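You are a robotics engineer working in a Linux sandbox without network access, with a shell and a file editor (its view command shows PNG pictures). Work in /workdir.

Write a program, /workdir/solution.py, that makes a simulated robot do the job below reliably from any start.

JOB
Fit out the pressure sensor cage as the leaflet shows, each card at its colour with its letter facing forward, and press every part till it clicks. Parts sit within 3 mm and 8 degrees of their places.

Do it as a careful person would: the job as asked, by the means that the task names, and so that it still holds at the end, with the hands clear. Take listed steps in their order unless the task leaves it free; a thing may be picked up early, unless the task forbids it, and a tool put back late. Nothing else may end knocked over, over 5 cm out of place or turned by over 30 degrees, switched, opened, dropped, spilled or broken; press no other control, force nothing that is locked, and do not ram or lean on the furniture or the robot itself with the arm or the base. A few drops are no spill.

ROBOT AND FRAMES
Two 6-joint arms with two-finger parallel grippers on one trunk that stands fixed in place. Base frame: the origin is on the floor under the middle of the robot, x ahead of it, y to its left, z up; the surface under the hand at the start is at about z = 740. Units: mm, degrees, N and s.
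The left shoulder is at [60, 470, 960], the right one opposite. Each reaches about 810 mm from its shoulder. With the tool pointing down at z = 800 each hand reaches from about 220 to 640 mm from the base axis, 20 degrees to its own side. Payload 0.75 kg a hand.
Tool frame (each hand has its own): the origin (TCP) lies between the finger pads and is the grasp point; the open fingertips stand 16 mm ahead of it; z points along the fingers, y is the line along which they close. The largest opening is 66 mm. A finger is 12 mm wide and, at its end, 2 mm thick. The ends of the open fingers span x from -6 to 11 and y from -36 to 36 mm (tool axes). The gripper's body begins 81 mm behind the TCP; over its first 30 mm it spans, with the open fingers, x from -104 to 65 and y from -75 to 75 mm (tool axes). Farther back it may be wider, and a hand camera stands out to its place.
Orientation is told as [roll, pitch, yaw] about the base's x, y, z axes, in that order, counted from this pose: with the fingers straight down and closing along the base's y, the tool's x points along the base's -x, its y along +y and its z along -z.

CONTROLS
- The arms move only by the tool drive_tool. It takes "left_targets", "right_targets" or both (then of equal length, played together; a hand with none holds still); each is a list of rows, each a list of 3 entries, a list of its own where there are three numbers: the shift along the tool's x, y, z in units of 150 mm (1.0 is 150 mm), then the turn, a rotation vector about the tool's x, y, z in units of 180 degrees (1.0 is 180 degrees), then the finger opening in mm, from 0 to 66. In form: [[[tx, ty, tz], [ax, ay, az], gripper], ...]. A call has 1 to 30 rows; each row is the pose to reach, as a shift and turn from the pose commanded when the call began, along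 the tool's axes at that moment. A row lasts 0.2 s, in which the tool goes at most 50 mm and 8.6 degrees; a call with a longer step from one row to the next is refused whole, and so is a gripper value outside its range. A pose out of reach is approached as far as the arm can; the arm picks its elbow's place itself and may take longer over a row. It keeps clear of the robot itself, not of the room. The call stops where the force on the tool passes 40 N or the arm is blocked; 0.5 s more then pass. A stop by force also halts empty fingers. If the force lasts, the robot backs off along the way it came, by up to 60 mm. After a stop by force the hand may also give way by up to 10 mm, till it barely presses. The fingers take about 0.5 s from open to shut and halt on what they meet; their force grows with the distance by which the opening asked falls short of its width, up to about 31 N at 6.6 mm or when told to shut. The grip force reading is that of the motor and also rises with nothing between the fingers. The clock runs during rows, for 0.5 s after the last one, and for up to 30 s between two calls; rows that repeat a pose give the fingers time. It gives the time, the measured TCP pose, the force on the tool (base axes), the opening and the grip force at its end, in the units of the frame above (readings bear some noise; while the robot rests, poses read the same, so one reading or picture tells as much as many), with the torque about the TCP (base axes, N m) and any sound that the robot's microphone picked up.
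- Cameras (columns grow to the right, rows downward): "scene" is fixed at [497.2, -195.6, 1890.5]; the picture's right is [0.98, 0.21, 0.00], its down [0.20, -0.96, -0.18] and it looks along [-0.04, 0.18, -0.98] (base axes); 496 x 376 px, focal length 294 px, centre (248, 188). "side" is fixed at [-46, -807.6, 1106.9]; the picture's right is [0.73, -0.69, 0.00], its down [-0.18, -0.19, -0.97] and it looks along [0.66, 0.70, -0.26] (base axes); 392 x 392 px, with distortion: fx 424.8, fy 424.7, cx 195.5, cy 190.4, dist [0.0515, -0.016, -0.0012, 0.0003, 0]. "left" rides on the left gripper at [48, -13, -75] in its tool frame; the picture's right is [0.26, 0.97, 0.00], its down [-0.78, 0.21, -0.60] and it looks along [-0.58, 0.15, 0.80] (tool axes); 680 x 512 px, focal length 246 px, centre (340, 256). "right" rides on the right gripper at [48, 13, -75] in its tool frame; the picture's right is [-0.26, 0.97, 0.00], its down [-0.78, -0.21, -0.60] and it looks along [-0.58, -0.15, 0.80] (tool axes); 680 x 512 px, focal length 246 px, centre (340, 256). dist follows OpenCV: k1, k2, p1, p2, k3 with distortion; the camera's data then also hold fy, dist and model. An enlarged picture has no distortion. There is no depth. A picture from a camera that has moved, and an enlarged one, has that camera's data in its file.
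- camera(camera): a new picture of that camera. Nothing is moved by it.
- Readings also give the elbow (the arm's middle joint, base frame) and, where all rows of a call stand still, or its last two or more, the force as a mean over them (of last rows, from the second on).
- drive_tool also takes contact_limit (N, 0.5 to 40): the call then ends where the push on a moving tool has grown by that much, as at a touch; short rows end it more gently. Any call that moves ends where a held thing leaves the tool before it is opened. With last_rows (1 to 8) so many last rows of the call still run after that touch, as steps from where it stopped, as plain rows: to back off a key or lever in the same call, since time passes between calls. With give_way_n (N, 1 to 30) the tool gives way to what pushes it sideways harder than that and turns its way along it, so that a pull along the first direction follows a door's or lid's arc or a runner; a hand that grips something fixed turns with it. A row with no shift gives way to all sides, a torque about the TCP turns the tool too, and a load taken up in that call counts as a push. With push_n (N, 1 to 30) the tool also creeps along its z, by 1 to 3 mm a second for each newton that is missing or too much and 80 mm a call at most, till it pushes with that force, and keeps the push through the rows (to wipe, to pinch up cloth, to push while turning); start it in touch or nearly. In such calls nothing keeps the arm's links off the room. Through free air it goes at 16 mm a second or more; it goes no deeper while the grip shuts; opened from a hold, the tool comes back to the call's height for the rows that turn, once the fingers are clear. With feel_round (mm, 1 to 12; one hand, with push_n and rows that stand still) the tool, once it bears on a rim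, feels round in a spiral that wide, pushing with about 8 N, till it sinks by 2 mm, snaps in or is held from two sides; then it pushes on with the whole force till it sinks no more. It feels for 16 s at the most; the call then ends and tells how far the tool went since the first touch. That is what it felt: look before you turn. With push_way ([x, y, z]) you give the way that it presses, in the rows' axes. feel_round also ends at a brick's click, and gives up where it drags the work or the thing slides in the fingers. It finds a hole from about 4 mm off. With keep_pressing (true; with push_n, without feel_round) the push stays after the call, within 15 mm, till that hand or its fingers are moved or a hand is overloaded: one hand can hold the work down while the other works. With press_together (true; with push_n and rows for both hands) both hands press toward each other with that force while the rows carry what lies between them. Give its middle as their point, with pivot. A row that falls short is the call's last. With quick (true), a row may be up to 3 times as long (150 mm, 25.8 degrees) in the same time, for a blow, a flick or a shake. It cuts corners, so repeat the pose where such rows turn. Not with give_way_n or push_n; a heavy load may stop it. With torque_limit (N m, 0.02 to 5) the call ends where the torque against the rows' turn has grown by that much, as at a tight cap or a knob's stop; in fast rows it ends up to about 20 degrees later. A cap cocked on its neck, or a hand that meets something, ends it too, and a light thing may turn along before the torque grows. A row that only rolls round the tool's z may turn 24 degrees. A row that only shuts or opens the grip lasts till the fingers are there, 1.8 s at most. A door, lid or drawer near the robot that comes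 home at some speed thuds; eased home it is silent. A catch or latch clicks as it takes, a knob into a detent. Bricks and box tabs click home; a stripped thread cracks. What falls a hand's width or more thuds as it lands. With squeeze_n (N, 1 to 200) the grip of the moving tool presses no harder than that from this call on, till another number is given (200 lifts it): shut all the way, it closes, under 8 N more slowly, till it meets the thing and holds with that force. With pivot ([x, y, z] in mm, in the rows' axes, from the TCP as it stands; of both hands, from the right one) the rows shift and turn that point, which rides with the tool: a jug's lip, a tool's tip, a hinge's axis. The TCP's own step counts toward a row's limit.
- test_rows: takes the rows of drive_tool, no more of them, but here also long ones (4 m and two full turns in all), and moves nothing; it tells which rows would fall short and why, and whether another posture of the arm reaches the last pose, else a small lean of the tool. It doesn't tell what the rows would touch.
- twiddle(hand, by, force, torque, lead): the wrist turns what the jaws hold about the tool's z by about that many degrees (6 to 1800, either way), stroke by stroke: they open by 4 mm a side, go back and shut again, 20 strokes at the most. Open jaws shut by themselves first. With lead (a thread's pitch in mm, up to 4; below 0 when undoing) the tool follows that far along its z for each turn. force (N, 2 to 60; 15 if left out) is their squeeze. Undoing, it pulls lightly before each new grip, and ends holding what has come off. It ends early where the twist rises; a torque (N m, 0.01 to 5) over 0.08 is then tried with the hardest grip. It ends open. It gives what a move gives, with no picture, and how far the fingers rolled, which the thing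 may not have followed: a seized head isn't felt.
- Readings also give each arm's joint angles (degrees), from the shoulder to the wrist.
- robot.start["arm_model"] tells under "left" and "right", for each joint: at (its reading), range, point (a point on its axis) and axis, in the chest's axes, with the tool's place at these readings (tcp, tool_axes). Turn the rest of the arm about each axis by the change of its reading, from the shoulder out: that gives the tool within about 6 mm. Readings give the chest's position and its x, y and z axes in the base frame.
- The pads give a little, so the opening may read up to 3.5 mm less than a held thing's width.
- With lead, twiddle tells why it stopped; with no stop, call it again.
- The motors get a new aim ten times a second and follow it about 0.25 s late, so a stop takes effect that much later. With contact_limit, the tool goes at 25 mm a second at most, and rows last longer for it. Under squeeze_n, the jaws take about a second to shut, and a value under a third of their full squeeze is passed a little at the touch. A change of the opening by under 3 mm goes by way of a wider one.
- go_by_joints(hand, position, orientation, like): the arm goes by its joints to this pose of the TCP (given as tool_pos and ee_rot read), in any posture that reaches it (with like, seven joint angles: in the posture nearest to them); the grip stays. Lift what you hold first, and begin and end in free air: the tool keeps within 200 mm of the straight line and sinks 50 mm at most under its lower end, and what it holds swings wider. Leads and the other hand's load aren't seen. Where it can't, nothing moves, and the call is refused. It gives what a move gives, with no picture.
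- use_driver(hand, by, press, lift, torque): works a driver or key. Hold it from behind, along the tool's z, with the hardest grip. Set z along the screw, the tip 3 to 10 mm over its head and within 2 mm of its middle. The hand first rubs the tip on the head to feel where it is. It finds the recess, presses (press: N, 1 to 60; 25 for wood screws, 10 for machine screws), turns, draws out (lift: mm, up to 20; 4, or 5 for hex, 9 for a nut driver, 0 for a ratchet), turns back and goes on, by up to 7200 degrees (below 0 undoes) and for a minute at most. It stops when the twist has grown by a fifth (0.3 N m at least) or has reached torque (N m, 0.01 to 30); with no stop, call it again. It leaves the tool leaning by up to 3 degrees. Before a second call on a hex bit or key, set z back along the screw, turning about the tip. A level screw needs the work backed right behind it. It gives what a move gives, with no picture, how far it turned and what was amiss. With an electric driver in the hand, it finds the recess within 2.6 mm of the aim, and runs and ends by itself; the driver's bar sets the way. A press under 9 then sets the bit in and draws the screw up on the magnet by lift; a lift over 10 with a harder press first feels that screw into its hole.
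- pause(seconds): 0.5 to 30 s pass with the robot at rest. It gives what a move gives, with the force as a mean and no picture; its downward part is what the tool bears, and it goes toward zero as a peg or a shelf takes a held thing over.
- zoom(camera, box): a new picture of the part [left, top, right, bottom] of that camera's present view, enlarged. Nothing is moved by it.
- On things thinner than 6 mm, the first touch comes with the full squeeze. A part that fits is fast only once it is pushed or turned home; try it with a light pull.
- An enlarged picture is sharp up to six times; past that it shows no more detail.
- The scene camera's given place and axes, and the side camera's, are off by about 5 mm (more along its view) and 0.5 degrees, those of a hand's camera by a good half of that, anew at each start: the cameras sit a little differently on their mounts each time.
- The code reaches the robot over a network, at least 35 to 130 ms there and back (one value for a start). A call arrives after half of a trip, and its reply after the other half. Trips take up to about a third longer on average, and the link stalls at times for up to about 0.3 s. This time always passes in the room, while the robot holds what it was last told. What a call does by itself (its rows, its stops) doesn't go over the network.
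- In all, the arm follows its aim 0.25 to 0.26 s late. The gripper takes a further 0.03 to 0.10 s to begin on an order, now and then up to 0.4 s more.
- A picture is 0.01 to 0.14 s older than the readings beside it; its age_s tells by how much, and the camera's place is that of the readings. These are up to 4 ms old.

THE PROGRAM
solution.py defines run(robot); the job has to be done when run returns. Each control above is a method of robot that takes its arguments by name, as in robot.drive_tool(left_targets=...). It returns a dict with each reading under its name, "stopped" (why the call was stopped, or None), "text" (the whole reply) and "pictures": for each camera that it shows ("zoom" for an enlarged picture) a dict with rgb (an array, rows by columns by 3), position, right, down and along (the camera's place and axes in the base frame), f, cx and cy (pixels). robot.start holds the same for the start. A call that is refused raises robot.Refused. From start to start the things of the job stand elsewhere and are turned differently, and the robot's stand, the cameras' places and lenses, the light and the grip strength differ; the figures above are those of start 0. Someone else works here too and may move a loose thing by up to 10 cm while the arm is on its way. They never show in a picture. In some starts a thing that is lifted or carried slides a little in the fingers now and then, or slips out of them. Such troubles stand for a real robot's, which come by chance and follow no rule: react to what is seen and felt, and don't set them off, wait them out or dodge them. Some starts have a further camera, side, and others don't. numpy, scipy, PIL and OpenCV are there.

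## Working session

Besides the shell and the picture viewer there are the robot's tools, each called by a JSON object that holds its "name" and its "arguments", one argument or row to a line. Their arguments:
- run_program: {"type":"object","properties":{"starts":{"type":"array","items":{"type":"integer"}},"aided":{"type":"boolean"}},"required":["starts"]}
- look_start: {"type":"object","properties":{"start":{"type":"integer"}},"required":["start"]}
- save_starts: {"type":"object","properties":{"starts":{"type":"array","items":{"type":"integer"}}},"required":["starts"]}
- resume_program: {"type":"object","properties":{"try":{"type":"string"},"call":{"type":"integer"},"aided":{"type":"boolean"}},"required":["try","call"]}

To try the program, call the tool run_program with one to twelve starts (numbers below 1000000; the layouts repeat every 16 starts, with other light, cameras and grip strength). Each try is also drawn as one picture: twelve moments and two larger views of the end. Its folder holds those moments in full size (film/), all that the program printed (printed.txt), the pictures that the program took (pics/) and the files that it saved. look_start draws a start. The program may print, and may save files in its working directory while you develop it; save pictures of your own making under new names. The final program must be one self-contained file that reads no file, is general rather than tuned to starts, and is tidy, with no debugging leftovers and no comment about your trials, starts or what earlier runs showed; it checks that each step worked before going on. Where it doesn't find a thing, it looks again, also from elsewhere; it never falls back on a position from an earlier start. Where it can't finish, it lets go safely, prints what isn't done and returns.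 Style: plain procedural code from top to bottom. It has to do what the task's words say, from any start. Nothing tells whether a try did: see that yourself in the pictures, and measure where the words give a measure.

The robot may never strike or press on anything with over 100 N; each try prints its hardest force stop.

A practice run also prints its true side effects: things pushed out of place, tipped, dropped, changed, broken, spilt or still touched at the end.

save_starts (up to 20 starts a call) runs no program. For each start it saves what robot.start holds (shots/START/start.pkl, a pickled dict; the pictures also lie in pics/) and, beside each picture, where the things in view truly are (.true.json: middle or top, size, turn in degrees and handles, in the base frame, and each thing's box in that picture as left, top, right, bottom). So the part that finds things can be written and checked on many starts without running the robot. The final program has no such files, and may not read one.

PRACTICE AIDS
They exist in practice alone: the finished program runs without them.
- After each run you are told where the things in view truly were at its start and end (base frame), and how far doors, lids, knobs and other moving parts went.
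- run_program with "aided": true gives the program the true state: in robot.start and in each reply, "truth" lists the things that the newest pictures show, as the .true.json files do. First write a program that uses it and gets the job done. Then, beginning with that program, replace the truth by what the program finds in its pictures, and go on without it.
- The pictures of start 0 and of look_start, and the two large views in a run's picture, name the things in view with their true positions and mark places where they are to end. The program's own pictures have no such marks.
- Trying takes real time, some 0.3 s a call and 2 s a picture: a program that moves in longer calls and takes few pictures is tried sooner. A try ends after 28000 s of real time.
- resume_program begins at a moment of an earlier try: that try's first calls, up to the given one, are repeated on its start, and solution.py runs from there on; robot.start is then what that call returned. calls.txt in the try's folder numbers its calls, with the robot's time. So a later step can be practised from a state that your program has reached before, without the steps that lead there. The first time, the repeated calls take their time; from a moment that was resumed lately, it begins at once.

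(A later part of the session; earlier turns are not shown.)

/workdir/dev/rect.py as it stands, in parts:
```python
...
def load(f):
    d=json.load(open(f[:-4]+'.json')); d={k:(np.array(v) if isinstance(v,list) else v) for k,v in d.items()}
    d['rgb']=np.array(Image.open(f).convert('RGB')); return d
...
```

```bash
cd /workdir; cat src/30_vision.py src/40_parts.py; cat dev/lib.py dev/base0.py
```

```text
# ---------------------------------------------------------------- fitting models to pictures
# A view is a picture with its lens; poses of things are given in the camera's frame here.


def make_view(picture):
    rgb = cv2.GaussianBlur(picture["rgb"].astype(np.float32), (0, 0), 0.8)
    return {"rgb": rgb, "f": picture["f"], "c": np.array([picture["cx"], picture["cy"]]) - 0.5}


def project(view, points):
    return view["c"] + view["f"] * points[..., :2] / np.maximum(points[..., 2:], 1.0)


def visible_edges(view, model, T, others=()):
    """Edge samples of the model at T that show in the view: points (model frame), pixels, normals, hues, weights."""
    points, out, hue, weight = outline(model, inv(T)[:3, 3])
    in_camera = apply(T, points)
    pixels = project(view, in_camera)
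    normals = unit(project(view, apply(T, points + 0.01 * out)) - pixels)
    height, width = view["rgb"].shape[:2]
    seen = np.all((pixels > 4) & (pixels < (width - 5, height - 5)), 1) & (in_camera[:, 2] > 15)
    for other, place in others:
        back = inv(place)
        nearer = in_camera[seen] - 0.5 * unit(in_camera[seen])
        seen[seen] = ~hidden_by(other, apply(back, nearer), back[:3, 3])
    return points[seen], pixels[seen], normals[seen], hue[seen], weight[seen]


def edge_peaks(view, pixels, normals, hue, reach):
    """Offsets (pixels, along the normals) and strengths (0 to 1) of the edges near each sample."""
    steps = np.arange(-reach - 2, reach + 3, dtype=np.float32)
    profile = 0
    for side in (-1.3, 0, 1.3):
        at = pixels[:, None] + steps[:, None] * normals[:, None] + side * (normals[:, None, ::-1] * (1, -1))
        profile = profile + cv2.remap(view["rgb"], at.astype(np.float32), None, cv2.INTER_LINEAR,
                                      borderMode=cv2.BORDER_REPLICATE) / 3
    outer, inner = profile[:, 2:], profile[:, :-2]
    change = (inner - outer) / (0.5 * (inner + outer) + 25)
    tinted = norm(hue, axis=1)[:, None] > 0
    strength = np.where(tinted, 1.5 * np.einsum("nlc,nc->nl", change, hue), norm(change, axis=2) / 1.7)
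    sharp = norm(inner - outer, axis=2)
    before, middle, after = sharp[:, :-2], sharp[:, 1:-1], sharp[:, 2:]
    peak = (middle >= before) & (middle > after)
    offsets = steps[2:-2] + np.where(peak, 0.5 * (before - after) / np.minimum(before - 2 * middle + after, -1e-6), 0)
    strength = np.maximum(strength[:, 1:-1] - 0.008, 0) * peak
    return offsets, strength / (strength + 0.06)


def pixel_jacobian(view, T, points, normals):
    """How each sample moves along its normal for a small shift and turn in the model's frame."""
    p = apply(T, points)
    along = view["f"] / p[:, 2:] * np.c_[normals, -np.sum(normals * p[:, :2], 1) / p[:, 2]] @ T[:3, :3]
    return np.c_[along, np.radians(np.cross(points, along))]


def fit_pose(views, model, T, prior, spread, reach, others=()):
    """Pulls the model's edges onto the pictures' edges, from reach (mm) away at the most.

    The pose is held near the prior by its covariance (spread). Gives the pose, the information
    matrix of the pictures alone, the share of edges that were found and their number.
    """
    stiffness = inv(spread)
    information, share, count = np.zeros((6, 6)), 0.0, 0
    for stage in (1.0, 0.45, 0.2, 0.0):
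        samples = []
        for view in views:
            points, pixels, normals, hue, weight = visible_edges(view, model, T, others)
            if len(points) > 5:
                scale = view["f"] / np.median(apply(T, points)[:, 2])
                finest = max(0.8, 0.16 * scale)
                width = max(finest, 0.5 * stage * reach * scale)
                peaks = edge_peaks(view, pixels, normals, hue, int(2.5 * width) + 2)
                samples.append((view, points, pixels, normals, weight, peaks, width, finest, scale))
        if not samples:
            return T, np.zeros((6, 6)), 0.0, 0
        for shrink in (1.0, 1.0, 0.8, 0.65, 0.5):
            information, pull, found, total, count = np.zeros((6, 6)), np.zeros(6), 0.0, 0.0, 0
            for view, points, pixels, normals, weight, (offsets, strength), width, finest, scale in samples:
                now = np.sum((project(view, apply(T, points)) - pixels) * normals, 1)
                sigma = max(finest, width * shrink)
                gaps = offsets - now[:, None]
                likely = strength * np.exp(-0.5 * (gaps / sigma) ** 2)
                mass = likely.sum(1)
                gap = np.sum(likely * gaps, 1) / (mass + 1e-9)
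                trust = weight * mass / (mass + 0.25) / (6 * max(sigma, 0.25 * scale) ** 2)
                J = pixel_jacobian(view, T, points, normals)
                information += J.T @ (trust[:, None] * J)
                pull += J.T @ (trust * gap)
                found += weight @ np.minimum(likely.max(1) / 0.3, 1)
                total += weight.sum()
                count += len(points)
            share = found / total
            step = np.linalg.solve(information + stiffness, pull - stiffness @ to_six(inv(prior) @ T))
            T = T @ from_six(step)
    return T, information, share, count


def response_maps(view, hues, shrink):
    """Edge strength for each hue and each of 16 directions, on a reduced picture."""
    small = cv2.resize(view["rgb"], None, fx=1 / shrink, fy=1 / shrink, interpolation=cv2.INTER_AREA)
    logs = np.log(small + 25)
    gx, gy = (cv2.Sobel(logs, cv2.CV_32F, *d, scale=0.25) for d in ((1, 0), (0, 1)))
    maps = {}
    for key, hue in enumerate(hues):
        a, b = (1.5 * g @ hue.astype(np.float32) if hue.any() else g.mean(2) for g in (gx, gy))
        size = np.hypot(a, b) + 1e-6
        for k in range(16):
            along = -(a * np.float32(np.cos(k * np.pi / 8)) + b * np.float32(np.sin(k * np.pi / 8))) / size
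            along = np.maximum(along, 0) if hue.any() else np.abs(along)
            value = along ** 6 * size / (size + 0.08)
            maps[key, k] = cv2.GaussianBlur(cv2.dilate(value, np.ones((2, 2), np.uint8)), (3, 3), 0.7)
    return maps


def search_pose(view, model, guesses, span, others=(), grain=1.0, best=1):
    """Slides each guess across the picture by up to span (mm); gives the best (score, pose) pairs."""
    centre = model["rows"][:, :3].mean(0)
    scale = view["f"] / max(apply(guesses[0], centre)[2], 20)
    shrink = max(1.0, grain * scale)
    reach = int(span * scale / shrink) + 1
    hues = np.unique(np.vstack([PLAIN, model["rows"][:, 13:16]]), axis=0)
    maps = {key: np.pad(m, reach + 1, constant_values=0.1) for key, m in response_maps(view, hues, shrink).items()}
    away = np.hypot(*np.mgrid[-reach:reach + 1, -reach:reach + 1]) / reach
    results = []
    for T in guesses:
        _, pixels, normals, hue, weight = visible_edges(view, model, T, others)
        if len(pixels) < 8:
            continue
        chosen = slice(None, None, len(pixels) // 400 + 1)
        cells = ((pixels[chosen] + 0.5) / shrink).astype(int) + 1
        bins = np.round(np.arctan2(normals[chosen, 1], normals[chosen, 0]) * 8 / np.pi).astype(int) % 16
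        keys = np.argmin(norm(hue[chosen, None] - hues, axis=2), 1)
        score = np.zeros(away.shape, np.float32)
        for (u, v), k, key, w in zip(cells, bins, keys, weight[chosen]):
            score += np.float32(w) * maps[key, k][v:v + 2 * reach + 1, u:u + 2 * reach + 1]
        score *= (1 - 0.1 * away ** 2) / weight[chosen].sum()
        row, column = np.unravel_index(score.argmax(), score.shape)
        middle = apply(T, centre)
        moved = middle + np.array([column - reach, row - reach, 0]) * shrink * middle[2] / view["f"]
        results.append((float(score.max()), pose(moved - middle) @ T))
    return sorted(results, key=lambda pair: -pair[0])[:best]


# ---------------------------------------------------------------- the things of the job

RGB = {"red": (190, 40, 35), "yellow": (220, 180, 25), "green": (35, 140, 65), "blue": (30, 70, 185),
       "orange": (215, 95, 30), "purple": (105, 50, 150), "board": (70, 105, 140), "brass": (170, 130, 55)}
HUE = {name: hue_of(rgb) for name, rgb in RGB.items()}
DARK, BRIGHT = -np.ones(3) / 2.6, np.ones(3) / 2.6


def finger_model(opening):
    """Both fingers in the tool frame: stacked boxes that hide, and the sharp edges of the tips."""
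    model = new_model(2.0)
    for side in (-1, 1):
        def across(*ys):
            return side * (opening / 2 + np.array(ys))
        for z in np.arange(16.0, -58, -5.3):
            back = 20.5 - z
            add_box(model, (-2 - 0.365 * back, 9 + 0.2 * back), across(0.1 * back - 0.9, min(2.4 + 0.445 * back, 27)),
                    (z - 5.6, z), edges=False)
        add_box(model, (10, 25), across(4.5, 27), (-59, -38), edges=False)
        add_box(model, (10, 28.5), across(5, 27), (-57, -44), edges=False)
        add_box(model, (-22, 22), across(5, 28), (-80, -57), edges=False)
    return model


# The cage's frame: on the table under the plate's middle, x toward its back, y to the left.
SLOT_X, PLATE_TOP, RACK_TOP = 7.3, 14.0, 34.8
SLOT_Y = {"red": 70.05, "yellow": 37.05, "green": 4.0, "blue": -29.0, "black": -66.05}
PIN_X, PIN_Y, COLLAR_TOP, PIN_TOP = -16.9, 93.0, 39.8, 51.5
SOCKET_Y, SOCKET_TOP, HOLDER_TOP = 120.2, 25.7, 31.3


def cage_model():
    model = new_model(3.5)
    add_box(model, (-55.2, 55.2), (-140, 140), (0.5, PLATE_TOP), rounding=1.4)
    rack = (PLATE_TOP, RACK_TOP)
    add_box(model, (-33, -27.5), (-100, 100), rack)
    add_box(model, (42.4, 48.1), (-100, 100), rack)
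    ends = [100]
    for name, y in SLOT_Y.items():
        half = 13.75 if name == "black" else 9.75
        ends += [y + half, y - half]
        add_label(model, (-44.3, y, PLATE_TOP + 0.1), 8.15 * X, (half + 1.1) * Y, hue=HUE.get(name, DARK), weight=1.5)
        for side in (-1, 1):
            strip = [(x, y + 4 * side, PLATE_TOP + 0.1) for x in (-16, 30)]
            model["marks"].append(line_rows(*strip, Z, 1e-3 * side * Y, 3.5, hue=DARK, weight=0.5))
    for wall in np.reshape(ends + [-100], (6, 2)):
        add_box(model, (-27.5, 42.4), wall, rack)
    socket = (PLATE_TOP, SOCKET_TOP)
    for side in (-1, 1):
        add_box(model, SLOT_X + side * np.array([16.9, 21.1]), (SOCKET_Y - 13, SOCKET_Y + 13), socket)
        add_box(model, (SLOT_X - 16.9, SLOT_X + 16.9), SOCKET_Y + side * np.array([8.75, 13]), socket)
        add_tube(model, PIN_X, side * PIN_Y, (RACK_TOP, COLLAR_TOP), 5.7, weight=0.6)
        add_tube(model, PIN_X, side * PIN_Y, (COLLAR_TOP, PIN_TOP - 0.6), 3.0, rounding=1.0, weight=0.6)
    add_tube(model, SLOT_X, -SOCKET_Y, (PLATE_TOP, HOLDER_TOP), 10.35, hue=DARK)
    add_spot(model, SLOT_X, -SOCKET_Y, HOLDER_TOP + 0.1, 4.6, hue=DARK)
    return finish_model(model)


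def board_model():
    model = new_model(6.0)
    add_box(model, (-120, 120), (-130, 130), (0, 8), rounding=1.0, hue=HUE["board"])
    return finish_model(model)

import glob,json,pickle,os,sys,time
_here=os.path.dirname(os.path.abspath(__file__))
for _f in sorted(glob.glob(_here+'/../src/[0-8]*.py')): exec(compile(open(_f).read(),_f,'exec'))
from PIL import Image
np.set_printoptions(precision=2,suppress=True,linewidth=170)
def loadpic(f):
    d=json.load(open(f[:-4]+'.json')); d={k:(np.array(v) if isinstance(v,list) else v) for k,v in d.items()}
    d['rgb']=np.array(Image.open(f).convert('RGB')); return d
def campose(p):
    R=Rotation.from_matrix(np.stack([p['right'],p['down'],p['along']],1)).as_matrix(); return pose(p['position'],R)
def rpy(r): return Rotation.from_euler('xyz',r,degrees=True).as_matrix()@DOWN
def draw(view,items,others=(),s=1,gamma=.7):
    im=(255*(view['rgb']/255)**gamma).astype(np.uint8)
    im=cv2.resize(im,None,fx=s,fy=s,interpolation=cv2.INTER_CUBIC)
    for k,(m,T) in enumerate(items):
        _,px,n,hue,w=visible_edges(view,m,T,[o for j,o in enumerate(items) if j!=k]+list(others))
        for (u,v),hh in zip((px+.5)*s-.5,hue):
            cv2.circle(im,(int(round(u*16)),int(round(v*16))),14,(255,0,255) if hh.any() else (0,255,0),-1,cv2.LINE_AA,4)
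    return im
def sheet(ims,out='dev/m.png',cols=3,scale=1):
    h=max(i.shape[0] for i in ims); w=max(i.shape[1] for i in ims)
    W=Image.new('RGB',(w*min(cols,len(ims)),h*((len(ims)+cols-1)//cols)))
    for k,i in enumerate(ims): W.paste(Image.fromarray(i),(k%cols*w,k//cols*h))
    W.resize((int(W.width*scale),int(W.height*scale)),Image.LANCZOS).save(out)
def shots(run):
    out=[]
    for tag,r,p,c in pickle.load(open(f'{run}/log.pkl','rb')):
        if 'left_tool_pos' in r: last=r
        if tag=='cam': hand=list(p)[0]
        if p: out.append(dict(file=f"{run}/pics/{r['files'][0]}",hand=hand,kind=list(p)[0],r=last,cmd=c[hand] if hand in c else None,truth=r.get('truth')))
    return out
import numpy as np, pickle, os, sys, time
from scipy.spatial.transform import Rotation as Rot
np.set_printoptions(precision=2,suppress=True,linewidth=160)
R0=np.diag([-1.,1.,-1.])
def rpy(r,p,y): return Rot.from_euler('xyz',[r,p,y],degrees=True).as_matrix()@R0
def T_of(R,p):
    T=np.eye(4);T[:3,:3]=R;T[:3,3]=p;return T
class S: pass
def plog(*a): print(*a,file=open('log.txt','a'))
st=S()
def init(robot):
    st.robot=robot; st.r=robot.start; st.log=[]
    st.cmd={h:read(h) for h in('left','right')}
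    st.grip={h:min(66,st.r[h+'_gripper_width']) for h in('left','right')}
def read(h): return T_of(rpy(*st.r[h+'_ee_rot']),st.r[h+'_tool_pos'])
def note(r,tag=''):
    if r.get('pictures'): r['files']=sorted(f for f in os.listdir('pics') if f.endswith('.png'))[-1:]
    if 'left_tool_pos' in r: st.r=r
    st.log.append((tag,{k:v for k,v in r.items() if k!='pictures'},{k:{a:b for a,b in v.items() if a!='rgb'} for k,v in r.get('pictures',{}).items()},{h:st.cmd[h].copy() for h in st.cmd}))
    return r
def move(h,T,grip=None,step=35,astep=7,hold=1,**kw):
    if grip is not None: st.grip[h]=grip
    D=np.linalg.inv(st.cmd[h])@T
    rv=Rot.from_matrix(D[:3,:3]).as_rotvec(degrees=True)
    n=int(max(1,np.ceil(np.linalg.norm(D[:3,3])/step),np.ceil(np.linalg.norm(rv)/astep)))
    if n+hold>30:
        M=st.cmd[h]@T_of(Rot.from_rotvec(rv/2,degrees=True).as_matrix(),D[:3,3]/2)
        move(h,M,None,step,astep,0,**kw); return move(h,T,None,step,astep,hold,**kw)
    rows=[[list(D[:3,3]*min(k,n)/n/150),list(rv*min(k,n)/n/180),float(st.grip[h])] for k in range(1,n+1+hold)]
    t=time.time()
    r=st.robot.drive_tool(**{h+'_targets':rows},**kw)
    st.cmd[h]=T.copy(); note(r,'move')
    E=np.linalg.inv(T)@read(h)
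    plog(h,'to',T[:3,3],'err',read(h)[:3,3]-T[:3,3],Rot.from_matrix(E[:3,:3]).as_rotvec(degrees=True),'F',r[h+'_wrist_force'],'w',r[h+'_gripper_width'],r['stopped'],list(r.get('pictures',{})),'t',r['time_s'],'real %.1f'%(time.time()-t))
    return r
def go(h,p,r=(0,0,0),**kw): return move(h,T_of(rpy(*r),p),**kw)
def cam(h): return note(st.robot.camera(camera=h),'cam')
def zoom(h,box): return note(st.robot.zoom(camera=h,box=[int(b) for b in box]),'zoom')
def proj(pic,P):
    d=np.asarray(P,float)-pic['position']; z=d@pic['along']
    return np.stack([pic['cx']+pic['f']*(d@pic['right'])/z,pic['cy']+pic['f']*(d@pic['down'])/z],-1)
def save(): pickle.dump(st.log,open('log.pkl','wb'))
SH={'left':np.array([60,470,960.]),'right':np.array([60,-470,960.])}
def reach(h,T): return np.linalg.norm(T[:3,3]-200*T[:3,2]-SH[h])
def zoom_at(name,pic,P,w):
    u,v=proj(pic,P); H,W=pic['rgb'].shape[:2]; hh=w*H/W
    u=np.clip(u,w/2,W-w/2); v=np.clip(v,hh/2,H-hh/2)
    return zoom(name,[u-w/2,v-hh/2,u+w/2,v+hh/2])
def truth(name,k=0): return [t for t in st.robot.start['truth'] if t['name']==name][k]

def rows(h,rws,**kw):
    r=st.robot.drive_tool(**{h+'_targets':rws},**kw); note(r,'rows'); return r
CAM={'left':(np.array([48,-13,-75.]),np.array([-.58,.15,.80])),'right':(np.array([48,13,-75.]),np.array([-.58,-.15,.80]))}
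def aim(h,P,R,dist,dirv=(-.36,0,.93)):
    d=np.array(dirv,float); d[1]=CAM[h][1][1]*.7; d/=np.linalg.norm(d)
    return T_of(R,np.asarray(P)-R@(CAM[h][0]+dist*d))
```

View /workdir/start0/pics/000_scene.png

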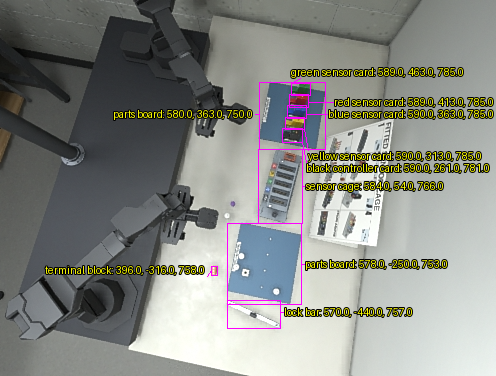

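```bash
cd /workdir; cat dev/partfit.py dev/armfit.py dev/fitfinger.py; ls runs/002_start0 runs/002_start0/pics | head -80; cat shots/0/pics/*scene*.true.json | head -c 3000
```

```text
import sys; sys.path.insert(0,'dev')
from parfit import *
mounts=pickle.load(open('dev/mounts.pkl','rb'))
O=lambda p:type('o',(),p)
def card(p,c):
    g=O(p); m=new_model(2.); hue=HUE.get(c,DARK); hw=13 if c=='black' else 9
    add_box(m,(-34,34),(-hw,hw),(0,g.zs),rounding=g.r,hue=hue)
    add_box(m,(g.xs,34),(-hw,hw),(g.zs-8,g.zt),rounding=g.r,hue=hue)
    add_label(m,(g.xs-.1,0,g.lz),g.lh*Z,g.lw*Y,hue=BRIGHT)
    if c=='black':
        add_spot(m,g.nx,0,g.zt+.3,g.nr,hue=HUE['green']); add_spot(m,g.nx2,0,g.zt+.3,g.nr,hue=HUE['orange'])
    else: add_tube(m,g.nx,0,(g.zt,g.nz),g.nr,rounding=.7)
    return finish_model(m)
def filt(p):
    g=O(p); m=new_model(1.2)
    add_tube(m,0,0,(0,g.z1),g.r0); add_tube(m,0,0,(g.z1,g.z2),10.5,rounding=g.rr); add_tube(m,0,0,(g.z2,g.z3),g.r2); add_tube(m,0,0,(g.z3,g.z4),(g.r3,g.r4))
    return finish_model(m)
def term(p):
    g=O(p); m=new_model(1.5)
    add_box(m,(-16,16),(-g.w,g.w),(0,g.h),rounding=g.r,hue=HUE['orange'])
    for k in(-1,0,1): add_spot(m,k*g.d,0,g.h+g.e,g.sr,hue=-HUE['orange'])
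    return finish_model(m)
def fuse(p):
    g=O(p); m=new_model(1.2)
    add_tube(m,0,0,(0,g.z1),g.r0); add_tube(m,0,0,(g.z1,34),g.r1,rounding=g.rr,hue=HUE['purple'])
    return finish_model(m)
def bar(p):
    g=O(p); m=new_model(3.)
    add_box(m,(-g.w,g.w),(-104,104),(0,g.h)); add_box(m,(-g.kw,g.kw),(-g.kl,g.kl),(g.h-1,g.kh),rounding=g.kr,hue=DARK)
    for k in(-1,1): add_spot(m,0,k*g.hy,g.h+.05,g.hr)
    return finish_model(m)
J={'card':(['yellow sensor card','green sensor card'],None,dict(zs=25,zt=66,xs=-12,r=1.5,lz=50,lh=10,lw=7.5,nx=11,nz=74,nr=3)),
 'black':(['black controller card'],lambda p:card(p,'black'),dict(zs=25,zt=66,xs=-12,r=1.5,lz=50,lh=10,lw=7.5,nx=2,nx2=12,nr=2)),
 'filter':(['line filter'],filt,dict(z1=12,r0=7,z2=24,rr=.7,z3=28,r2=3,z4=34,r3=3.5,r4=2.5)),
 'term':(['terminal block'],term,dict(w=8,h=35,r=1.5,d=9.5,e=.5,sr=3)),
 'fuse':(['fuse carrier'],fuse,dict(z1=16,r0=4,r1=9.2,rr=.8)),
 'bar':(['lock bar'],bar,dict(w=7,h=8,kw=7,kl=12,kh=34,kr=2,hy=93,hr=3.7))}
S=[x for x in shots('runs/007_start10') if x['kind']=='zoom']; ims=[]
for key in sys.argv[1:]:
    names,build,p=J[key]
    if key=='card': build=lambda p:card(p,'yellow'); HUE['yellow']=unit(HUE['yellow']+HUE['green'])
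    m=build(p); obs=[]
    for sh in S:
        t=sh['truth']
        if t['name'] not in names: continue
        h=sh['hand']; M=mounts[10,h]; v=make_view(loadpic(sh['file']))
        Tt=pose(sh['r'][h+'_tool_pos'],rpy(sh['r'][h+'_ee_rot']))
        if h=='right': Tt=Tt@from_six(np.array([0,2,0,-1.3,-1.5,2]))
        T0=inv(Tt@M)@flat_pose(*t['centre'][:2],t['foot_top_z'][0],t['yaw']+90)
        oth=[(finger_model(66),inv(M))]
        if key=='card':
            for sg in(-1,1):
                o=new_model(9); add_box(o,(-20,20),(sg*11,sg*17),(0,13),edges=False); add_box(o,(-34,34),(sg*41,sg*59),(0,66),edges=False) if (sg>0)==('yellow' in t['name']) else 0; oth.append((o,T0))
        sc,T=search_pose(v,m,[pose(T0[:3,3]*z)@T0@flat_pose(0,0,0,a) for a in(-3,0,3) for z in(-.06,-.03,0,.03,.06)],25,oth,grain=.7)[0]
        oth=oth[:1]+[(o,T) for o,_ in oth[1:]]
        T,I,share,n=fit_pose([v],m,T,T0,np.diag([30,30,30,2,2,2.])**2,4,oth)
        obs.append(dict(v=v,T=T,oth=oth,T0=T0))
    p=parfit(build,p,obs,[2,2,1.5,1.5,1,1,.7,.7,.5,.5,.35,.35,.25,.25,.2,.2],spread=(30,30,30,2,2,2))
    m=build(p); ims+=[draw(o['v'],[(m,o['T'])],o['oth']) for o in (obs[1],obs[4])]
sheet(ims,cols=4,scale=.75)
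import sys; sys.path.insert(0,'dev')
from lib import *
D=pickle.load(open('dev/armdata.pkl','rb'))
JI=[0,1,3,4,5,6]
def arm(s,h):
    d=pickle.load(open(f'shots/{s}/start.pkl','rb')); a=d['arm_model'][h]
    return dict(at=np.array(a['at'])[JI],pt=np.array(a['point'])[JI]+d['chest position'],ax=unit(np.array(a['axis'])[JI]),T=pose(np.array(a['tcp'])+d['chest position'],Rotation.from_matrix(np.array(a['tool_axes']).T).as_matrix()))
def fk(A,q):
    T=np.eye(4); pts=[];axs=[]
    for p,a,d in zip(A['pt'],A['ax'],q-A['at']):
        pts.append(apply(T,p)); axs.append(T[:3,:3]@a); R=turn(a*d); T=T@pose(p-R@p,R)
    return T@A['T'],np.array(pts),np.array(axs)
def jac(A,q):
    T,p,a=fk(A,q); return np.c_[np.radians(np.cross(a,T[:3,3]-p)),a].T
def ik(A,T,q):
    q=q.copy()
    for _ in range(6):
        F=fk(A,q)[0]; q+=np.linalg.solve(jac(A,q),np.r_[T[:3,3]-F[:3,3],turn_of(T[:3,:3]@F[:3,:3].T)])
    return q
if __name__=='__main__':
  for s in(10,12):
    for h in('left','right'):
        A=arm(s,h); ds=[d for d in D if d['s']==s and d['h']==h]
        for i,d in enumerate(ds):
            q=np.array(d['q'])[JI]; d['qq']=q; d['fk']=to_six(inv(fk(A,q)[0])@d['Tt'])
            d['lag']=ik(A,d['cmd'],q)-ik(A,d['Tt'],q); d['dir']=np.sign(q-ds[i-1]['qq']) if i else 0*q
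        print(s,h,'fk vs reading',np.mean([d['fk'] for d in ds],0),np.std([d['fk'] for d in ds],0))
        L=np.array([d['lag'] for d in ds[1:]]); S=np.array([d['dir'] for d in ds[1:]])
        for sg in(1,-1): print('   lag',sg,np.array([np.median(L[S[:,j]==sg,j]) for j in range(6)]),np.array([np.std(L[S[:,j]==sg,j]) for j in range(6)]))
        for name,use in [('none',''),('off','o'),('off+tool','ot'),('off+base+tool','otb'),('+grav','otbg'),('+dir','otbd'),('+lin','otbl'),('all','otbgd')]:
            Fs=[];ys=[];Ws=[]
            for d in ds:
                q=d['qq']; T,p,a=fk(A,q); Tt=d['Tt']; R=Tt[:3,:3]; RR=np.kron(np.eye(2),R.T); J=RR@jac(A,q)
                def at(c): return RR@np.block([[np.eye(3),np.radians(np.cross(np.eye(3),Tt[:3,3]-c)).T],[np.zeros((3,3)),np.eye(3)]])
                ms=np.array([p[2],p[4],T[:3,3]-100*T[:3,2]]); w=np.array([[0,0,0],[1,1,1],[0,1,1],[0,0,1],[0,0,1],[0,0,1.]])
                tau=np.array([sum(w[j,k]*np.cross(ms[k]-p[j],-Z)@a[j] for k in range(3)) for j in range(6)])/np.array([1,600,400,100,100,100])
                F=[at(d['W'][:3,3])[:,[0,1,5]]*[1,1,.5]*d['cage'],at(d['W'][:3,3])[:,[0,1,5]]*[1,1,.5]*(1-d['cage'])]
                if 'o' in use: F.append(J*2)
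                if 't' in use: F.append(np.diag([3,3,3,1,1,1.]))
                if 'b' in use: F.append(at(p[1])*[5,5,5,.5,.5,.5])
                if 'g' in use: F.append(J*tau)
                if 'd' in use: F.append(J*d['dir']*.5)
                if 'l' in use: F.append(J*(q-A['at'])/60)
                E=to_six(inv(Tt)@d['W']@inv(d['T'])@inv(d['M']))
                G=inv(d['T'])@inv(d['M'])  # tool in object
                Ad=np.block([[G[:3,:3],np.radians(np.cross(G[:3,3],G[:3,:3].T)).T],[np.zeros((3,3)),G[:3,:3]]])
                C=inv(Ad.T@d['I']@Ad+1e-6*np.eye(6))+np.diag([.5,.5,.5,.15,.15,.15])**2
                Fs.append(np.hstack(F)); ys.append(E); Ws.append(inv(C))
            H=np.eye(Fs[0].shape[1])+sum(F.T@W@F for F,W in zip(Fs,Ws)); b=sum(F.T@W@y for F,W,y in zip(Fs,Ws,ys))
            r=np.array([y-F@np.linalg.solve(H-F.T@W@F,b-F.T@W@y) for F,W,y,d in zip(Fs,Ws,ys,ds) if d['cage']])
            x=np.linalg.solve(H,b)
            print(f'   {name:14}',np.sqrt(np.mean(r**2,0)), x[6:12]*2 if name=='off+base+tool' else x[-6:] if name in('+dir','+grav') else '')
import sys; sys.path.insert(0,'dev')
from lib import *
Rl=Rotation.from_rotvec([-31.1826,-23.9766,72.4309],degrees=True).as_matrix()
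Rr=Rotation.from_rotvec([-25.6908,-33.3787,100.7848],degrees=True).as_matrix()
C={'left':pose([48,-13,-75],Rl),'right':pose([48,13,-75],Rr)}
obs=[];keys=[]
for s in range(16):
    d=pickle.load(open(f'shots/{s}/start.pkl','rb'))
    for h in C: obs.append(((s,h),make_view(d['pictures'][h]),66.0))
for s in (10,12):
    for h in C:
        for sh in [x for x in shots(f'runs/006_start{s}') if x['hand']==h][:10]:
            obs.append(((s,h),make_view(loadpic(sh['file'])),sh['r'][h+'_gripper_width']))
keys=sorted({o[0] for o in obs})
# A(3) A'(x,y) B(3) B2(x,y) K(x,y) 
p0=np.array([8,-.5,15, 8,1, -1,-.5,15, -22,5, 21,20.])
def segs(p):
    A=p[:3];A1=np.array([p[3],p[4],p[2]]);B=p[5:8];B2=np.array([p[8],p[9],-45]);K=np.array([p[10],p[11],-35])
    return [(A,B,4),(B,B2,14),(A1,A1+.75*(K-A1),12),(A1,A,1)],(A+B+B2+K)/4
def pts(p,sg,w):
    S,mid=segs(p); P=[];Tn=[]
    for a,b,n in S:
        t=(np.arange(n)[:,None]+.5)/n; P.append(a+t*(b-a)); Tn.append(np.tile(unit(b-a),(n,1)))
    f=lambda q:(q+[0,w/2,0])*[1,sg,1]
    return f(np.vstack(P)),np.vstack(Tn)*[1,sg,1],f(mid)
x=np.r_[p0,np.zeros(6*len(keys))]
for it,(reach,sig) in enumerate([(16,8),(10,4),(6,2),(4,1),(3,1)]):
    data=[]
    for key,v,w in obs:
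        k=keys.index(key); T=inv(C[key[1]]@from_six(x[12+6*k:18+6*k])); sc=v['f']/246
        for sg in(-1,1):
            P,Tn,mid=pts(x[:12],sg,w); px=project(v,apply(T,P)); t=unit(project(v,apply(T,P+.01*Tn))-px); n=t[:,::-1]*[1,-1]
            n*=np.sign(np.sum(n*(px-project(v,apply(T,mid))),1))[:,None]
            off,st=edge_peaks(v,px,n,np.tile(-np.ones(3)/3,(len(px),1)),int(reach*sc))
            st=st/(1-st); j=st.argmax(1); i=np.arange(len(px))
            ok=(st[i,j]>2)&np.all((px>5)&(px<[675,507]),1)
            eye=inv(T)[:3,3]
            if sg*eye[1]>w/2-5 or (sg*eye[1]>0 and w<45): ok[:18]=False
            data.append((k,key[1],v,w,sg,px+off[i,j][:,None]*n,n,ok,sc))
    def res(x):
        out=[x[12:]/np.tile([2,2,2,.25,.25,.25],len(keys))*.5]
        for k,h,v,w,sg,tg,n,ok,sc in data:
            T=inv(C[h]@from_six(x[12+6*k:18+6*k]))
            out.append((np.sum((project(v,apply(T,pts(x[:12],sg,w)[0]))-tg)*n,1)/sc**.5)[ok])
        return np.concatenate(out)
    from scipy.sparse import lil_matrix
    m=len(res(x)); Sp=lil_matrix((m,len(x))); r0=6*len(keys)
    for i in range(r0): Sp[i,12+i]=1
    for k,h,v,w,sg,tg,n,ok,sc in data: Sp[r0:r0+ok.sum(),:12]=1; Sp[r0:r0+ok.sum(),12+6*k:18+6*k]=1; r0+=ok.sum()
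    r=least_squares(res,x,loss='soft_l1',f_scale=sig*.4,jac_sparsity=Sp,max_nfev=25,x_scale='jac'); x=r.x
    print(x[:12],np.median(np.abs(r.fun)),np.percentile(np.abs(r.fun),90),m)
D=x[12:].reshape(-1,6); print(D.mean(0),D.std(0))
for k in [(10,'left'),(10,'right'),(12,'left'),(12,'right')]: print(k,D[keys.index(k)])
pickle.dump({k:C[k[1]]@from_six(d) for k,d in zip(keys,D)},open('dev/mounts.pkl','wb'))
C0=C['left']@from_six(D[keys.index((10,'left'))])
v={'f':246.3,'c':np.array([340,256.])}
def tri(obs,x0=(0,0,0)):
    f=lambda p: np.concatenate([project(v,apply(inv(C0),[p[0],sg*(w/2+p[1]),p[2]]))-uv for sg,w,uv in obs])
    r=least_squares(f,x0); return r.x,np.abs(r.fun).max()
z=lambda u,vv:(220+u/2.8333,120+(vv-1)/2.8333)
print('hole tip',tri([(-1,65.9,z(74,289)),(-1,34.6,z(202,319)),(1,65.9,z(601,407)),(1,34.6,z(493,384)),(1,8,z(397,363))]))
print('hole far base',tri([(-1,34.6,(214,431)),(1,65.9,(478,456)),(1,49.9,(447,452)),(1,34.6,(424,453)),(1,20.3,(394,450))],(0,0,-50)))
print('far base corner',tri([(-1,49.9,(168,447)),(1,65.9,(457,462)),(1,49.9,(430,460)),(1,34.6,(408,458)),(1,20.3,(381,456)),(1,8,(360,455))],(0,0,-50)))
print('knuckle/base inner',tri([(-1,65.9,(35,338)),(-1,49.9,(116,337)),(-1,34.6,(186,350)),(-1,20.3,(250,357)),(-1,8,(299,364)),(1,65.9,(622,410)),(1,49.9,(581,406)),(1,34.6,(541,401)),(1,20.3,(497,393)),(1,8,(464,385))],(20,0,-50)))
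print('knuckle/base outer',tri([(-1,20.3,(78,334)),(-1,8,(136,340)),(-1,.3,(184,342)),(1,20.3,(601,409)),(1,8,(570,404)),(1,.3,(546,397))],(20,20,-50)))
print('blade meets knuckle outer',tri([(-1,34.6,(156,222)),(-1,20.3,(203,233)),(-1,8,(237,239)),(-1,.3,(262,246))],(20,20,-30)))
runs/002_start0:
calls.txt
film
film.png
pics
printed.txt
solution.py

runs/002_start0/pics:
000_left.json
000_left.png
000_right.json
000_right.png
000_scene.json
000_scene.png
000_side.json
000_side.png
001_zoom.json
001_zoom.png
002_zoom.json
002_zoom.png
003_zoom.json
003_zoom.png
004_zoom.json
004_zoom.png
005_zoom.json
005_zoom.png
006_zoom.json
006_zoom.png
007_zoom.json
007_zoom.png
008_zoom.json
008_zoom.png
009_zoom.json
009_zoom.png
{"time_s": 0.0, "things": [{"name": "sensor cage", "centre": [584.0, 54.0, 766.0], "size": [280.0, 113.0, 52.0], "yaw": -94.0, "tilt": 0, "foot_top_z": [740.0, 792.0], "box": [258, 149, 302, 223]}, {"name": "red sensor card", "centre": [589.0, 413.0, 785.0], "size": [18.0, 68.0, 74.0], "yaw": -90.0, "tilt": 0, "foot_top_z": [748.0, 822.0], "box": [289, 94, 308, 107]}, {"name": "yellow sensor card", "centre": [590.0, 313.0, 785.0], "size": [18.0, 68.0, 74.0], "yaw": -90.0, "tilt": 0, "foot_top_z": [748.0, 822.0], "box": [285, 117, 304, 129]}, {"name": "green sensor card", "centre": [589.0, 463.0, 785.0], "size": [18.0, 68.0, 74.0], "yaw": -90.0, "tilt": 0, "foot_top_z": [748.0, 822.0], "box": [291, 83, 310, 95]}, {"name": "blue sensor card", "centre": [590.0, 363.0, 785.0], "size": [18.0, 68.0, 74.0], "yaw": -90.0, "tilt": 0, "foot_top_z": [748.0, 822.0], "box": [287, 105, 306, 118]}, {"name": "black controller card", "centre": [590.0, 261.0, 781.0], "size": [26.0, 68.0, 66.0], "yaw": -90.0, "tilt": 0, "foot_top_z": [748.0, 814.0], "box": [282, 128, 302, 142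]}, {"name": "lock bar", "centre": [570.0, -440.0, 757.0], "size": [208.0, 14.0, 34.0], "yaw": -12.0, "tilt": 0, "foot_top_z": [740.0, 774.0], "box": [227, 300, 280, 328]}, {"name": "line filter", "centre": [401.0, -106.0, 757.0], "size": [21.0, 21.0, 34.0], "yaw": 124.0, "tilt": 0, "foot_top_z": [740.0, 774.0]}, {"name": "line filter", "centre": [637.0, -343.0, 765.0], "size": [21.0, 21.0, 34.0], "yaw": 154.0, "tilt": 0, "foot_top_z": [748.0, 782.0]}, {"name": "line filter", "centre": [475.0, -286.0, 765.0], "size": [21.0, 21.0, 34.0], "yaw": -78.0, "tilt": 0, "foot_top_z": [748.0, 782.0]}, {"name": "line filter", "centre": [486.0, -244.0, 765.0], "size": [21.0, 21.0, 34.0], "yaw": -40.0, "tilt": 0, "foot_top_z": [748.0, 782.0]}, {"name": "terminal block", "centre": [396.0, -316.0, 758.0], "size": [16.0, 32.0, 36.0], "yaw": -170.0, "tilt": 0, "foot_top_z": [740.0, 776.0], "box": [211, 266, 217, 275]}, {"name": "fuse carrier", "centre": [414.0, -57.0, 757.0], "size": [19.0, 19.0, 34.0], "yaw": -111.0, "tilt": 0, "foot_top_z": [740.0, 774.0]}, {"name": "parts board", "centre": [578.0, -250.0, 753.0], "size": [260.0, 240.0, 26.0], "yaw": -90.0, "tilt": 0, "foot_top_z": [740.0, 766.0], "box": [227, 223, 301, 304]}, {"name": "parts board", "centre": [580.0, 363.0, 750.0], "size": [260.0, 240.0, 20.0], "yaw": -90.0, "tilt": 0, "foot_top_z": [740.0, 760.0], "box": [259, 82, 325, 149]}]}
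```

```bash
cd /workdir; ls pics; ls shots/0 shots/0/pics; python -c "
import pickle
s=pickle.load(open('shots/0/start.pkl','rb'))
print(s.keys()); print(s['arm_model']); print(s['text'])
"
```

```text
shots/0:
pics
start.pkl

shots/0/pics:
000_left.json
000_left.png
000_left.true.json
000_right.json
000_right.png
000_right.true.json
000_scene.json
000_scene.png
000_scene.true.json
000_side.json
000_side.png
000_side.true.json
dict_keys(['stopped', 'text', 'time_s', 'left_tool_pos', 'left_ee_rot', 'left_wrist_force', 'left_torque', 'left_gripper_width', 'left_finger_force', 'left_joint angles', 'left_elbow', 'right_tool_pos', 'right_ee_rot', 'right_wrist_force', 'right_torque', 'right_gripper_width', 'right_finger_force', 'right_joint angles', 'right_elbow', 'chest position', 'chest axes', 'pictures', 'arm_model'])
{'left': {'at': [50.83, 10.97, 0.0, 81.94, 0.08, 88.41, 50.6], 'range': [[-175.0, 175.0], [-104.0, 70.0], [0.0, 0.0], [2.0, 178.0], [-175.0, 175.0], [-105.0, 126.0], [-175.0, 175.0]], 'point': [[60.0, 470.0, -48.0], [60.0, 470.0, 0.0], [60.0, 470.0, 0.0], [133.0, 380.4, 283.2], [259.2, 225.6, 273.0], [322.2, 148.1, 267.9], [320.6, 149.9, 163.2]], 'axis': [[0.0, 0.0, -1.0], [0.7753, 0.6316, 0.0], [0.0, 0.0, 0.0], [0.7753, 0.6316, 0.0], [-0.6308, 0.7743, 0.0508], [0.7752, 0.6317, -0.0013], [0.0156, -0.017, 0.9997]], 'slides': [False, False, False, False, False, False, False], 'tcp': [319.2, 151.5, 68.2], 'tool_axes': [[-0.9999, 0.0031, 0.0148], [0.0033, 0.9999, 0.0169], [-0.0148, 0.017, -0.9997]]}, 'right': {'at': [50.18, 6.94, 0.0, 80.1, 0.03, 94.15, 49.85], 'range': [[-175.0, 175.0], [-104.0, 70.0], [0.0, 0.0], [2.0, 178.0], [-175.0, 175.0], [-105.0, 126.0], [-175.0, 175.0]], 'point': [[60.0, -470.0, -48.1], [60.0, -470.0, 0.0], [60.0, -470.0, 0.0], [121.1,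 -396.8, 290.6], [249.0, -243.4, 301.0], [312.9, -166.7, 306.2], [311.5, -168.3, 201.4]], 'axis': [[0.0, 0.0, 1.0], [-0.768, 0.6404, 0.0], [0.0, 0.0, 0.0], [-0.768, 0.6404, 0.0], [0.6396, 0.767, 0.0518], [-0.768, 0.6404, 0.0005], [-0.0136, -0.0155, -0.9998]], 'slides': [False, False, False, False, False, False, False], 'tcp': [310.3, -169.8, 106.5], 'tool_axes': [[-0.9999, -0.0048, 0.0128], [-0.005, 0.9999, -0.0155], [-0.0128, -0.0155, -0.9998]]}}
time_s: 0.0
left_tool_pos: [319.1, 151.4, 1028.1]
left_ee_rot: [1.0, 0.9, -0.2]
left_wrist_force: [0.1, -0.1, -0.7]
left_torque: [0.02, -0.05, -0.04]
left_gripper_width: 66.3
left_finger_force: 0.1
left_joint angles: [50.8, 11.0, 0.0, 81.9, 0.1, 88.4, 50.6]
left_elbow: [131.7, 380.8, 1243.4]
right_tool_pos: [310.3, -169.7, 1066.5]
right_ee_rot: [-0.9, 0.7, 0.3]
right_wrist_force: [-0.2, -0.9, -0.5]
right_torque: [0.01, -0.01, 0.03]
right_gripper_width: 66.1
right_finger_force: 0.0
right_joint angles: [50.2, 6.9, 0.0, 80.1, 0.0, 94.2, 49.9]
right_elbow: [120.1, -399.4, 1253.2]
chest position: [-0.1, 0.1, 959.8]
chest axes: [[1.0, 0.0004, 0.0], [-0.0004, 1.0, 0.0], [0.0, 0.0, 1.0]]
```

```bash
cd /workdir; python dev/mont.py runs/002_start0/pics dev/m.png 3 1 0 1 2 3 4 5 6 7 8 9; cat dev/mont.py; python - <<'E'
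import json,glob
for s in range(16):
    t=json.load(open(f'shots/{s}/pics/000_scene.true.json'))['things']
    print(s,' | '.join(f"{x['name'].split()[0][:4]} {x['centre'][0]:.0f},{x['centre'][1]:.0f},{x['foot_top_z'][0]:.0f} y{x['yaw']+90:.0f}"+(f" T{x['tilt']}" if x['tilt'] else '') for x in t))
E
```

```text
import sys
from PIL import Image, ImageDraw
def mont(files,out,cols=2,scale=1.0,rot=0):
    ims=[Image.open(f).convert('RGB').rotate(rot) for f in files]
    w=int(max(i.width for i in ims)*scale);h=int(max(i.height for i in ims)*scale)
    W=Image.new('RGB',(w*cols,h*((len(ims)+cols-1)//cols)))
    for k,i in enumerate(ims):
        i=i.resize((int(i.width*scale),int(i.height*scale)),Image.LANCZOS)
        ImageDraw.Draw(i).text((3,3),files[k].split('/')[-1],fill=(255,0,255))
        W.paste(i,(k%cols*w,k//cols*h))
    W.save(out)
if __name__=='__main__':
    import glob
    d,out,cols,scale,rot=sys.argv[1:6]
    fs=[]
    for a in sys.argv[6:]:
        fs+=sorted(glob.glob(f'{d}/{int(a):03d}_*.png')) if a.isdigit() else sorted(glob.glob(f'{d}/{a}'))
    mont(fs,out,int(cols),float(scale),int(rot))
0 sens 584,54,740 y-4 | red 589,413,748 y0 | yell 590,313,748 y0 | gree 589,463,748 y0 | blue 590,363,748 y0 | blac 590,261,748 y0 | lock 570,-440,740 y78 | line 401,-106,740 y214 | line 637,-343,748 y244 | line 475,-286,748 y12 | line 486,-244,748 y50 | term 396,-316,740 y-80 | fuse 414,-57,740 y-21 | part 578,-250,740 y0 | part 580,363,740 y0
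1 sens 585,-42,740 y-2 | red 590,317,748 y1 | yell 592,217,748 y1 | gree 589,367,748 y1 | blue 591,267,748 y1 | blac 593,165,748 y1 | lock 694,-410,748 y195 | line 482,-151,740 y39 | line 432,-296,740 y269 | line 355,-236,740 y-84 | line 516,-528,740 y65 | term 486,-330,748 y259 | fuse 616,-297,748 y59 | part 578,-350,740 y0
2 sens 583,-39,740 y-1 | red 587,314,748 y3 | yell 592,214,748 y3 | gree 584,364,748 y3 | blue 589,264,748 y3 | blac 685,164,748 y101 | lock 747,-362,740 y38 T4 | line 400,-74,740 y-1 | line 468,-326,748 y1 | line 354,-245,740 y91 | line 669,-518,738 y91 T90 | term 396,-1,740 y13 | fuse 390,-248,738 y-1 T91 | part 578,-350,740 y0
3 sens 580,55,740 y4 | red 579,426,748 y2 | yell 584,326,748 y2 | gree 577,476,748 y2 | blue 582,376,748 y2 | blac 586,274,748 y2 | lock 548,-246,748 y-2 | line 462,-194,748 y81 | line 480,-245,748 y14 | line 518,-412,736 y-79 T90 | line 733,-199,740 y233 | term 469,-366,748 y193 | fuse 696,-352,748 y121 | part 578,-250,740 y0
4 sens 583,49,740 y-9 | red 588,420,748 y0 | yell 588,320,748 y0 | gree 588,470,748 y0 | blue 588,370,748 y0 | blac 588,268,748 y0 | lock 465,-332,748 y257 | line 531,-236,748 y-37 | line 454,-48,740 y-28 | line 621,-166,748 y-75 | line 615,-367,748 y18 | term 616,-215,748 y118 | fuse 460,-387,740 y213 | part 573,-251,740 y0
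5 sens 585,-53,740 y1 | red 588,320,748 y0 | yell 588,220,748 y0 | gree 588,370,748 y0 | blue 588,270,748 y0 | blac 611,167,748 y-3 | lock 715,-412,740 y64 T4 | line 428,-264,740 y-89 | line 482,-241,748 y-59 | line 489,-339,748 y233 | line 598,-532,740 y-85 | term 581,-361,748 y259 | fuse 549,-466,748 y231 | part 585,-349,740 y0 | part 578,270,740 y0
6 sens 580,-49,740 y-2 | red 588,320,748 y0 | yell 588,220,748 y0 | gree 588,370,748 y0 | blue 588,270,748 y0 | blac 576,168,748 y0 | lock 565,-351,748 y263 | line 520,-241,748 y125 | line 514,-547,740 y45 | line 743,-331,740 y231 | line 346,-281,740 y267 | term 466,-194,740 y229 T90 | fuse 385,-289,736 y3 T91 | part 578,-350,740 y0
7 sens 581,-33,740 y7 | red 583,330,748 y-1 | yell 581,230,748 y-1 | gree 583,380,748 y-1 | blue 582,280,748 y-1 | blac 652,191,748 y178 | lock 500,-341,748 y268 | line 599,-295,748 y115 | line 408,-386,740 y-47 | line 603,-493,740 y16 | line 697,-502,740 y31 | term 766,-337,740 y30 | fuse 575,-245,748 y249 | part 578,-350,740 y0
8 sens 584,46,740 y-3 | red 588,420,748 y0 | yell 588,320,748 y0 | gree 588,470,748 y0 | blue 588,370,748 y0 | blac 667,269,748 y165 | lock 729,-272,740 y32 T5 | line 533,-362,748 y190 | line 654,-428,740 y212 | line 553,-437,740 y203 | line 413,-231,740 y-53 | term 512,-229,748 y-49 | fuse 611,-374,748 y187 | part 578,-250,740 y0
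9 sens 578,10,740 y0 | red 575,373,748 y-2 | yell 572,273,748 y-2 | gree 576,423,748 y-2 | blue 573,323,748 y-2 | blac 628,206,748 y242 | lock 412,-435,740 y72 | line 516,-185,748 y140 | line 397,-196,740 y-32 | line 541,-295,748 y263 | line 690,-292,748 y-87 | term 726,-397,740 y-19 T90 | fuse 489,-141,740 y110 | part 578,-300,740 y0 | part 563,323,740 y-2
10 sens 582,13,740 y-1 | red 588,370,748 y0 | yell 588,270,748 y0 | gree 588,420,748 y0 | blue 588,320,748 y0 | blac 678,252,748 y-82 | lock 658,-300,748 y0 | line 696,-351,748 y135 | line 486,-139,740 y67 | line 462,-207,748 y180 | line 365,-156,740 y-33 | term 495,-404,748 y0 | fuse 545,-467,740 y12 | part 578,-300,740 y0
11 sens 584,18,740 y2 | red 587,364,748 y1 | yell 589,264,748 y1 | gree 586,414,748 y1 | blue 588,314,748 y1 | blac 590,212,748 y1 | lock 709,-242,740 y270 T4 | line 469,-381,748 y-84 | line 370,-139,740 y268 | line 576,-282,748 y115 | line 515,-491,740 y30 | term 433,-111,740 y-43 | fuse 509,-305,748 y63 | part 578,-300,740 y0 | part 578,314,740 y1
12 sens 580,-59,740 y5 | red 588,320,748 y0 | yell 588,220,748 y0 | gree 588,370,748 y0 | blue 588,270,748 y0 | blac 588,168,748 y0 | lock 484,-239,748 y86 | line 689,-129,740 y8 | line 400,-156,740 y238 | line 557,-514,740 y-60 | line 490,-344,748 y168 | term 778,-327,740 y108 | fuse 608,-279,748 y-86 | part 578,-350,740 y0
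13 sens 578,-47,740 y3 | red 588,320,748 y0 | yell 588,220,748 y0 | gree 588,370,748 y0 | blue 588,270,748 y0 | blac 651,149,748 y-54 | lock 765,-420,740 y180 | line 686,-514,740 y130 | line 454,-107,740 y82 | line 604,-293,748 y-72 | line 471,-366,748 y41 | term 511,-241,748 y194 | fuse 483,-214,746 y248 T91 | part 577,-338,740 y-1 | part 578,270,740 y0
14 sens 577,-39,740 y-3 | red 592,329,748 y-1 | yell 590,229,748 y-1 | gree 593,379,748 y-1 | blue 591,279,748 y-1 | blac 589,177,748 y-1 | lock 670,-436,740 y215 T4 | line 467,-151,740 y-61 | line 611,-284,748 y28 | line 558,-393,748 y186 | line 491,-272,748 y260 | term 444,-257,748 y81 | fuse 550,-281,748 y157 | part 531,-366,740 y-19 | part 581,280,740 y-1
15 sens 578,-40,740 y0 | red 588,320,748 y0 | yell 588,220,748 y0 | gree 588,370,748 y0 | blue 588,270,748 y0 | blac 588,168,748 y0 | lock 753,-371,740 y118 T3 | line 677,-177,740 y-55 | line 476,-278,748 y30 | line 436,-445,740 y-77 | line 572,-374,748 y-51 | term 614,-269,748 y73 | fuse 545,-438,748 y255 | part 578,-350,740 y0
```

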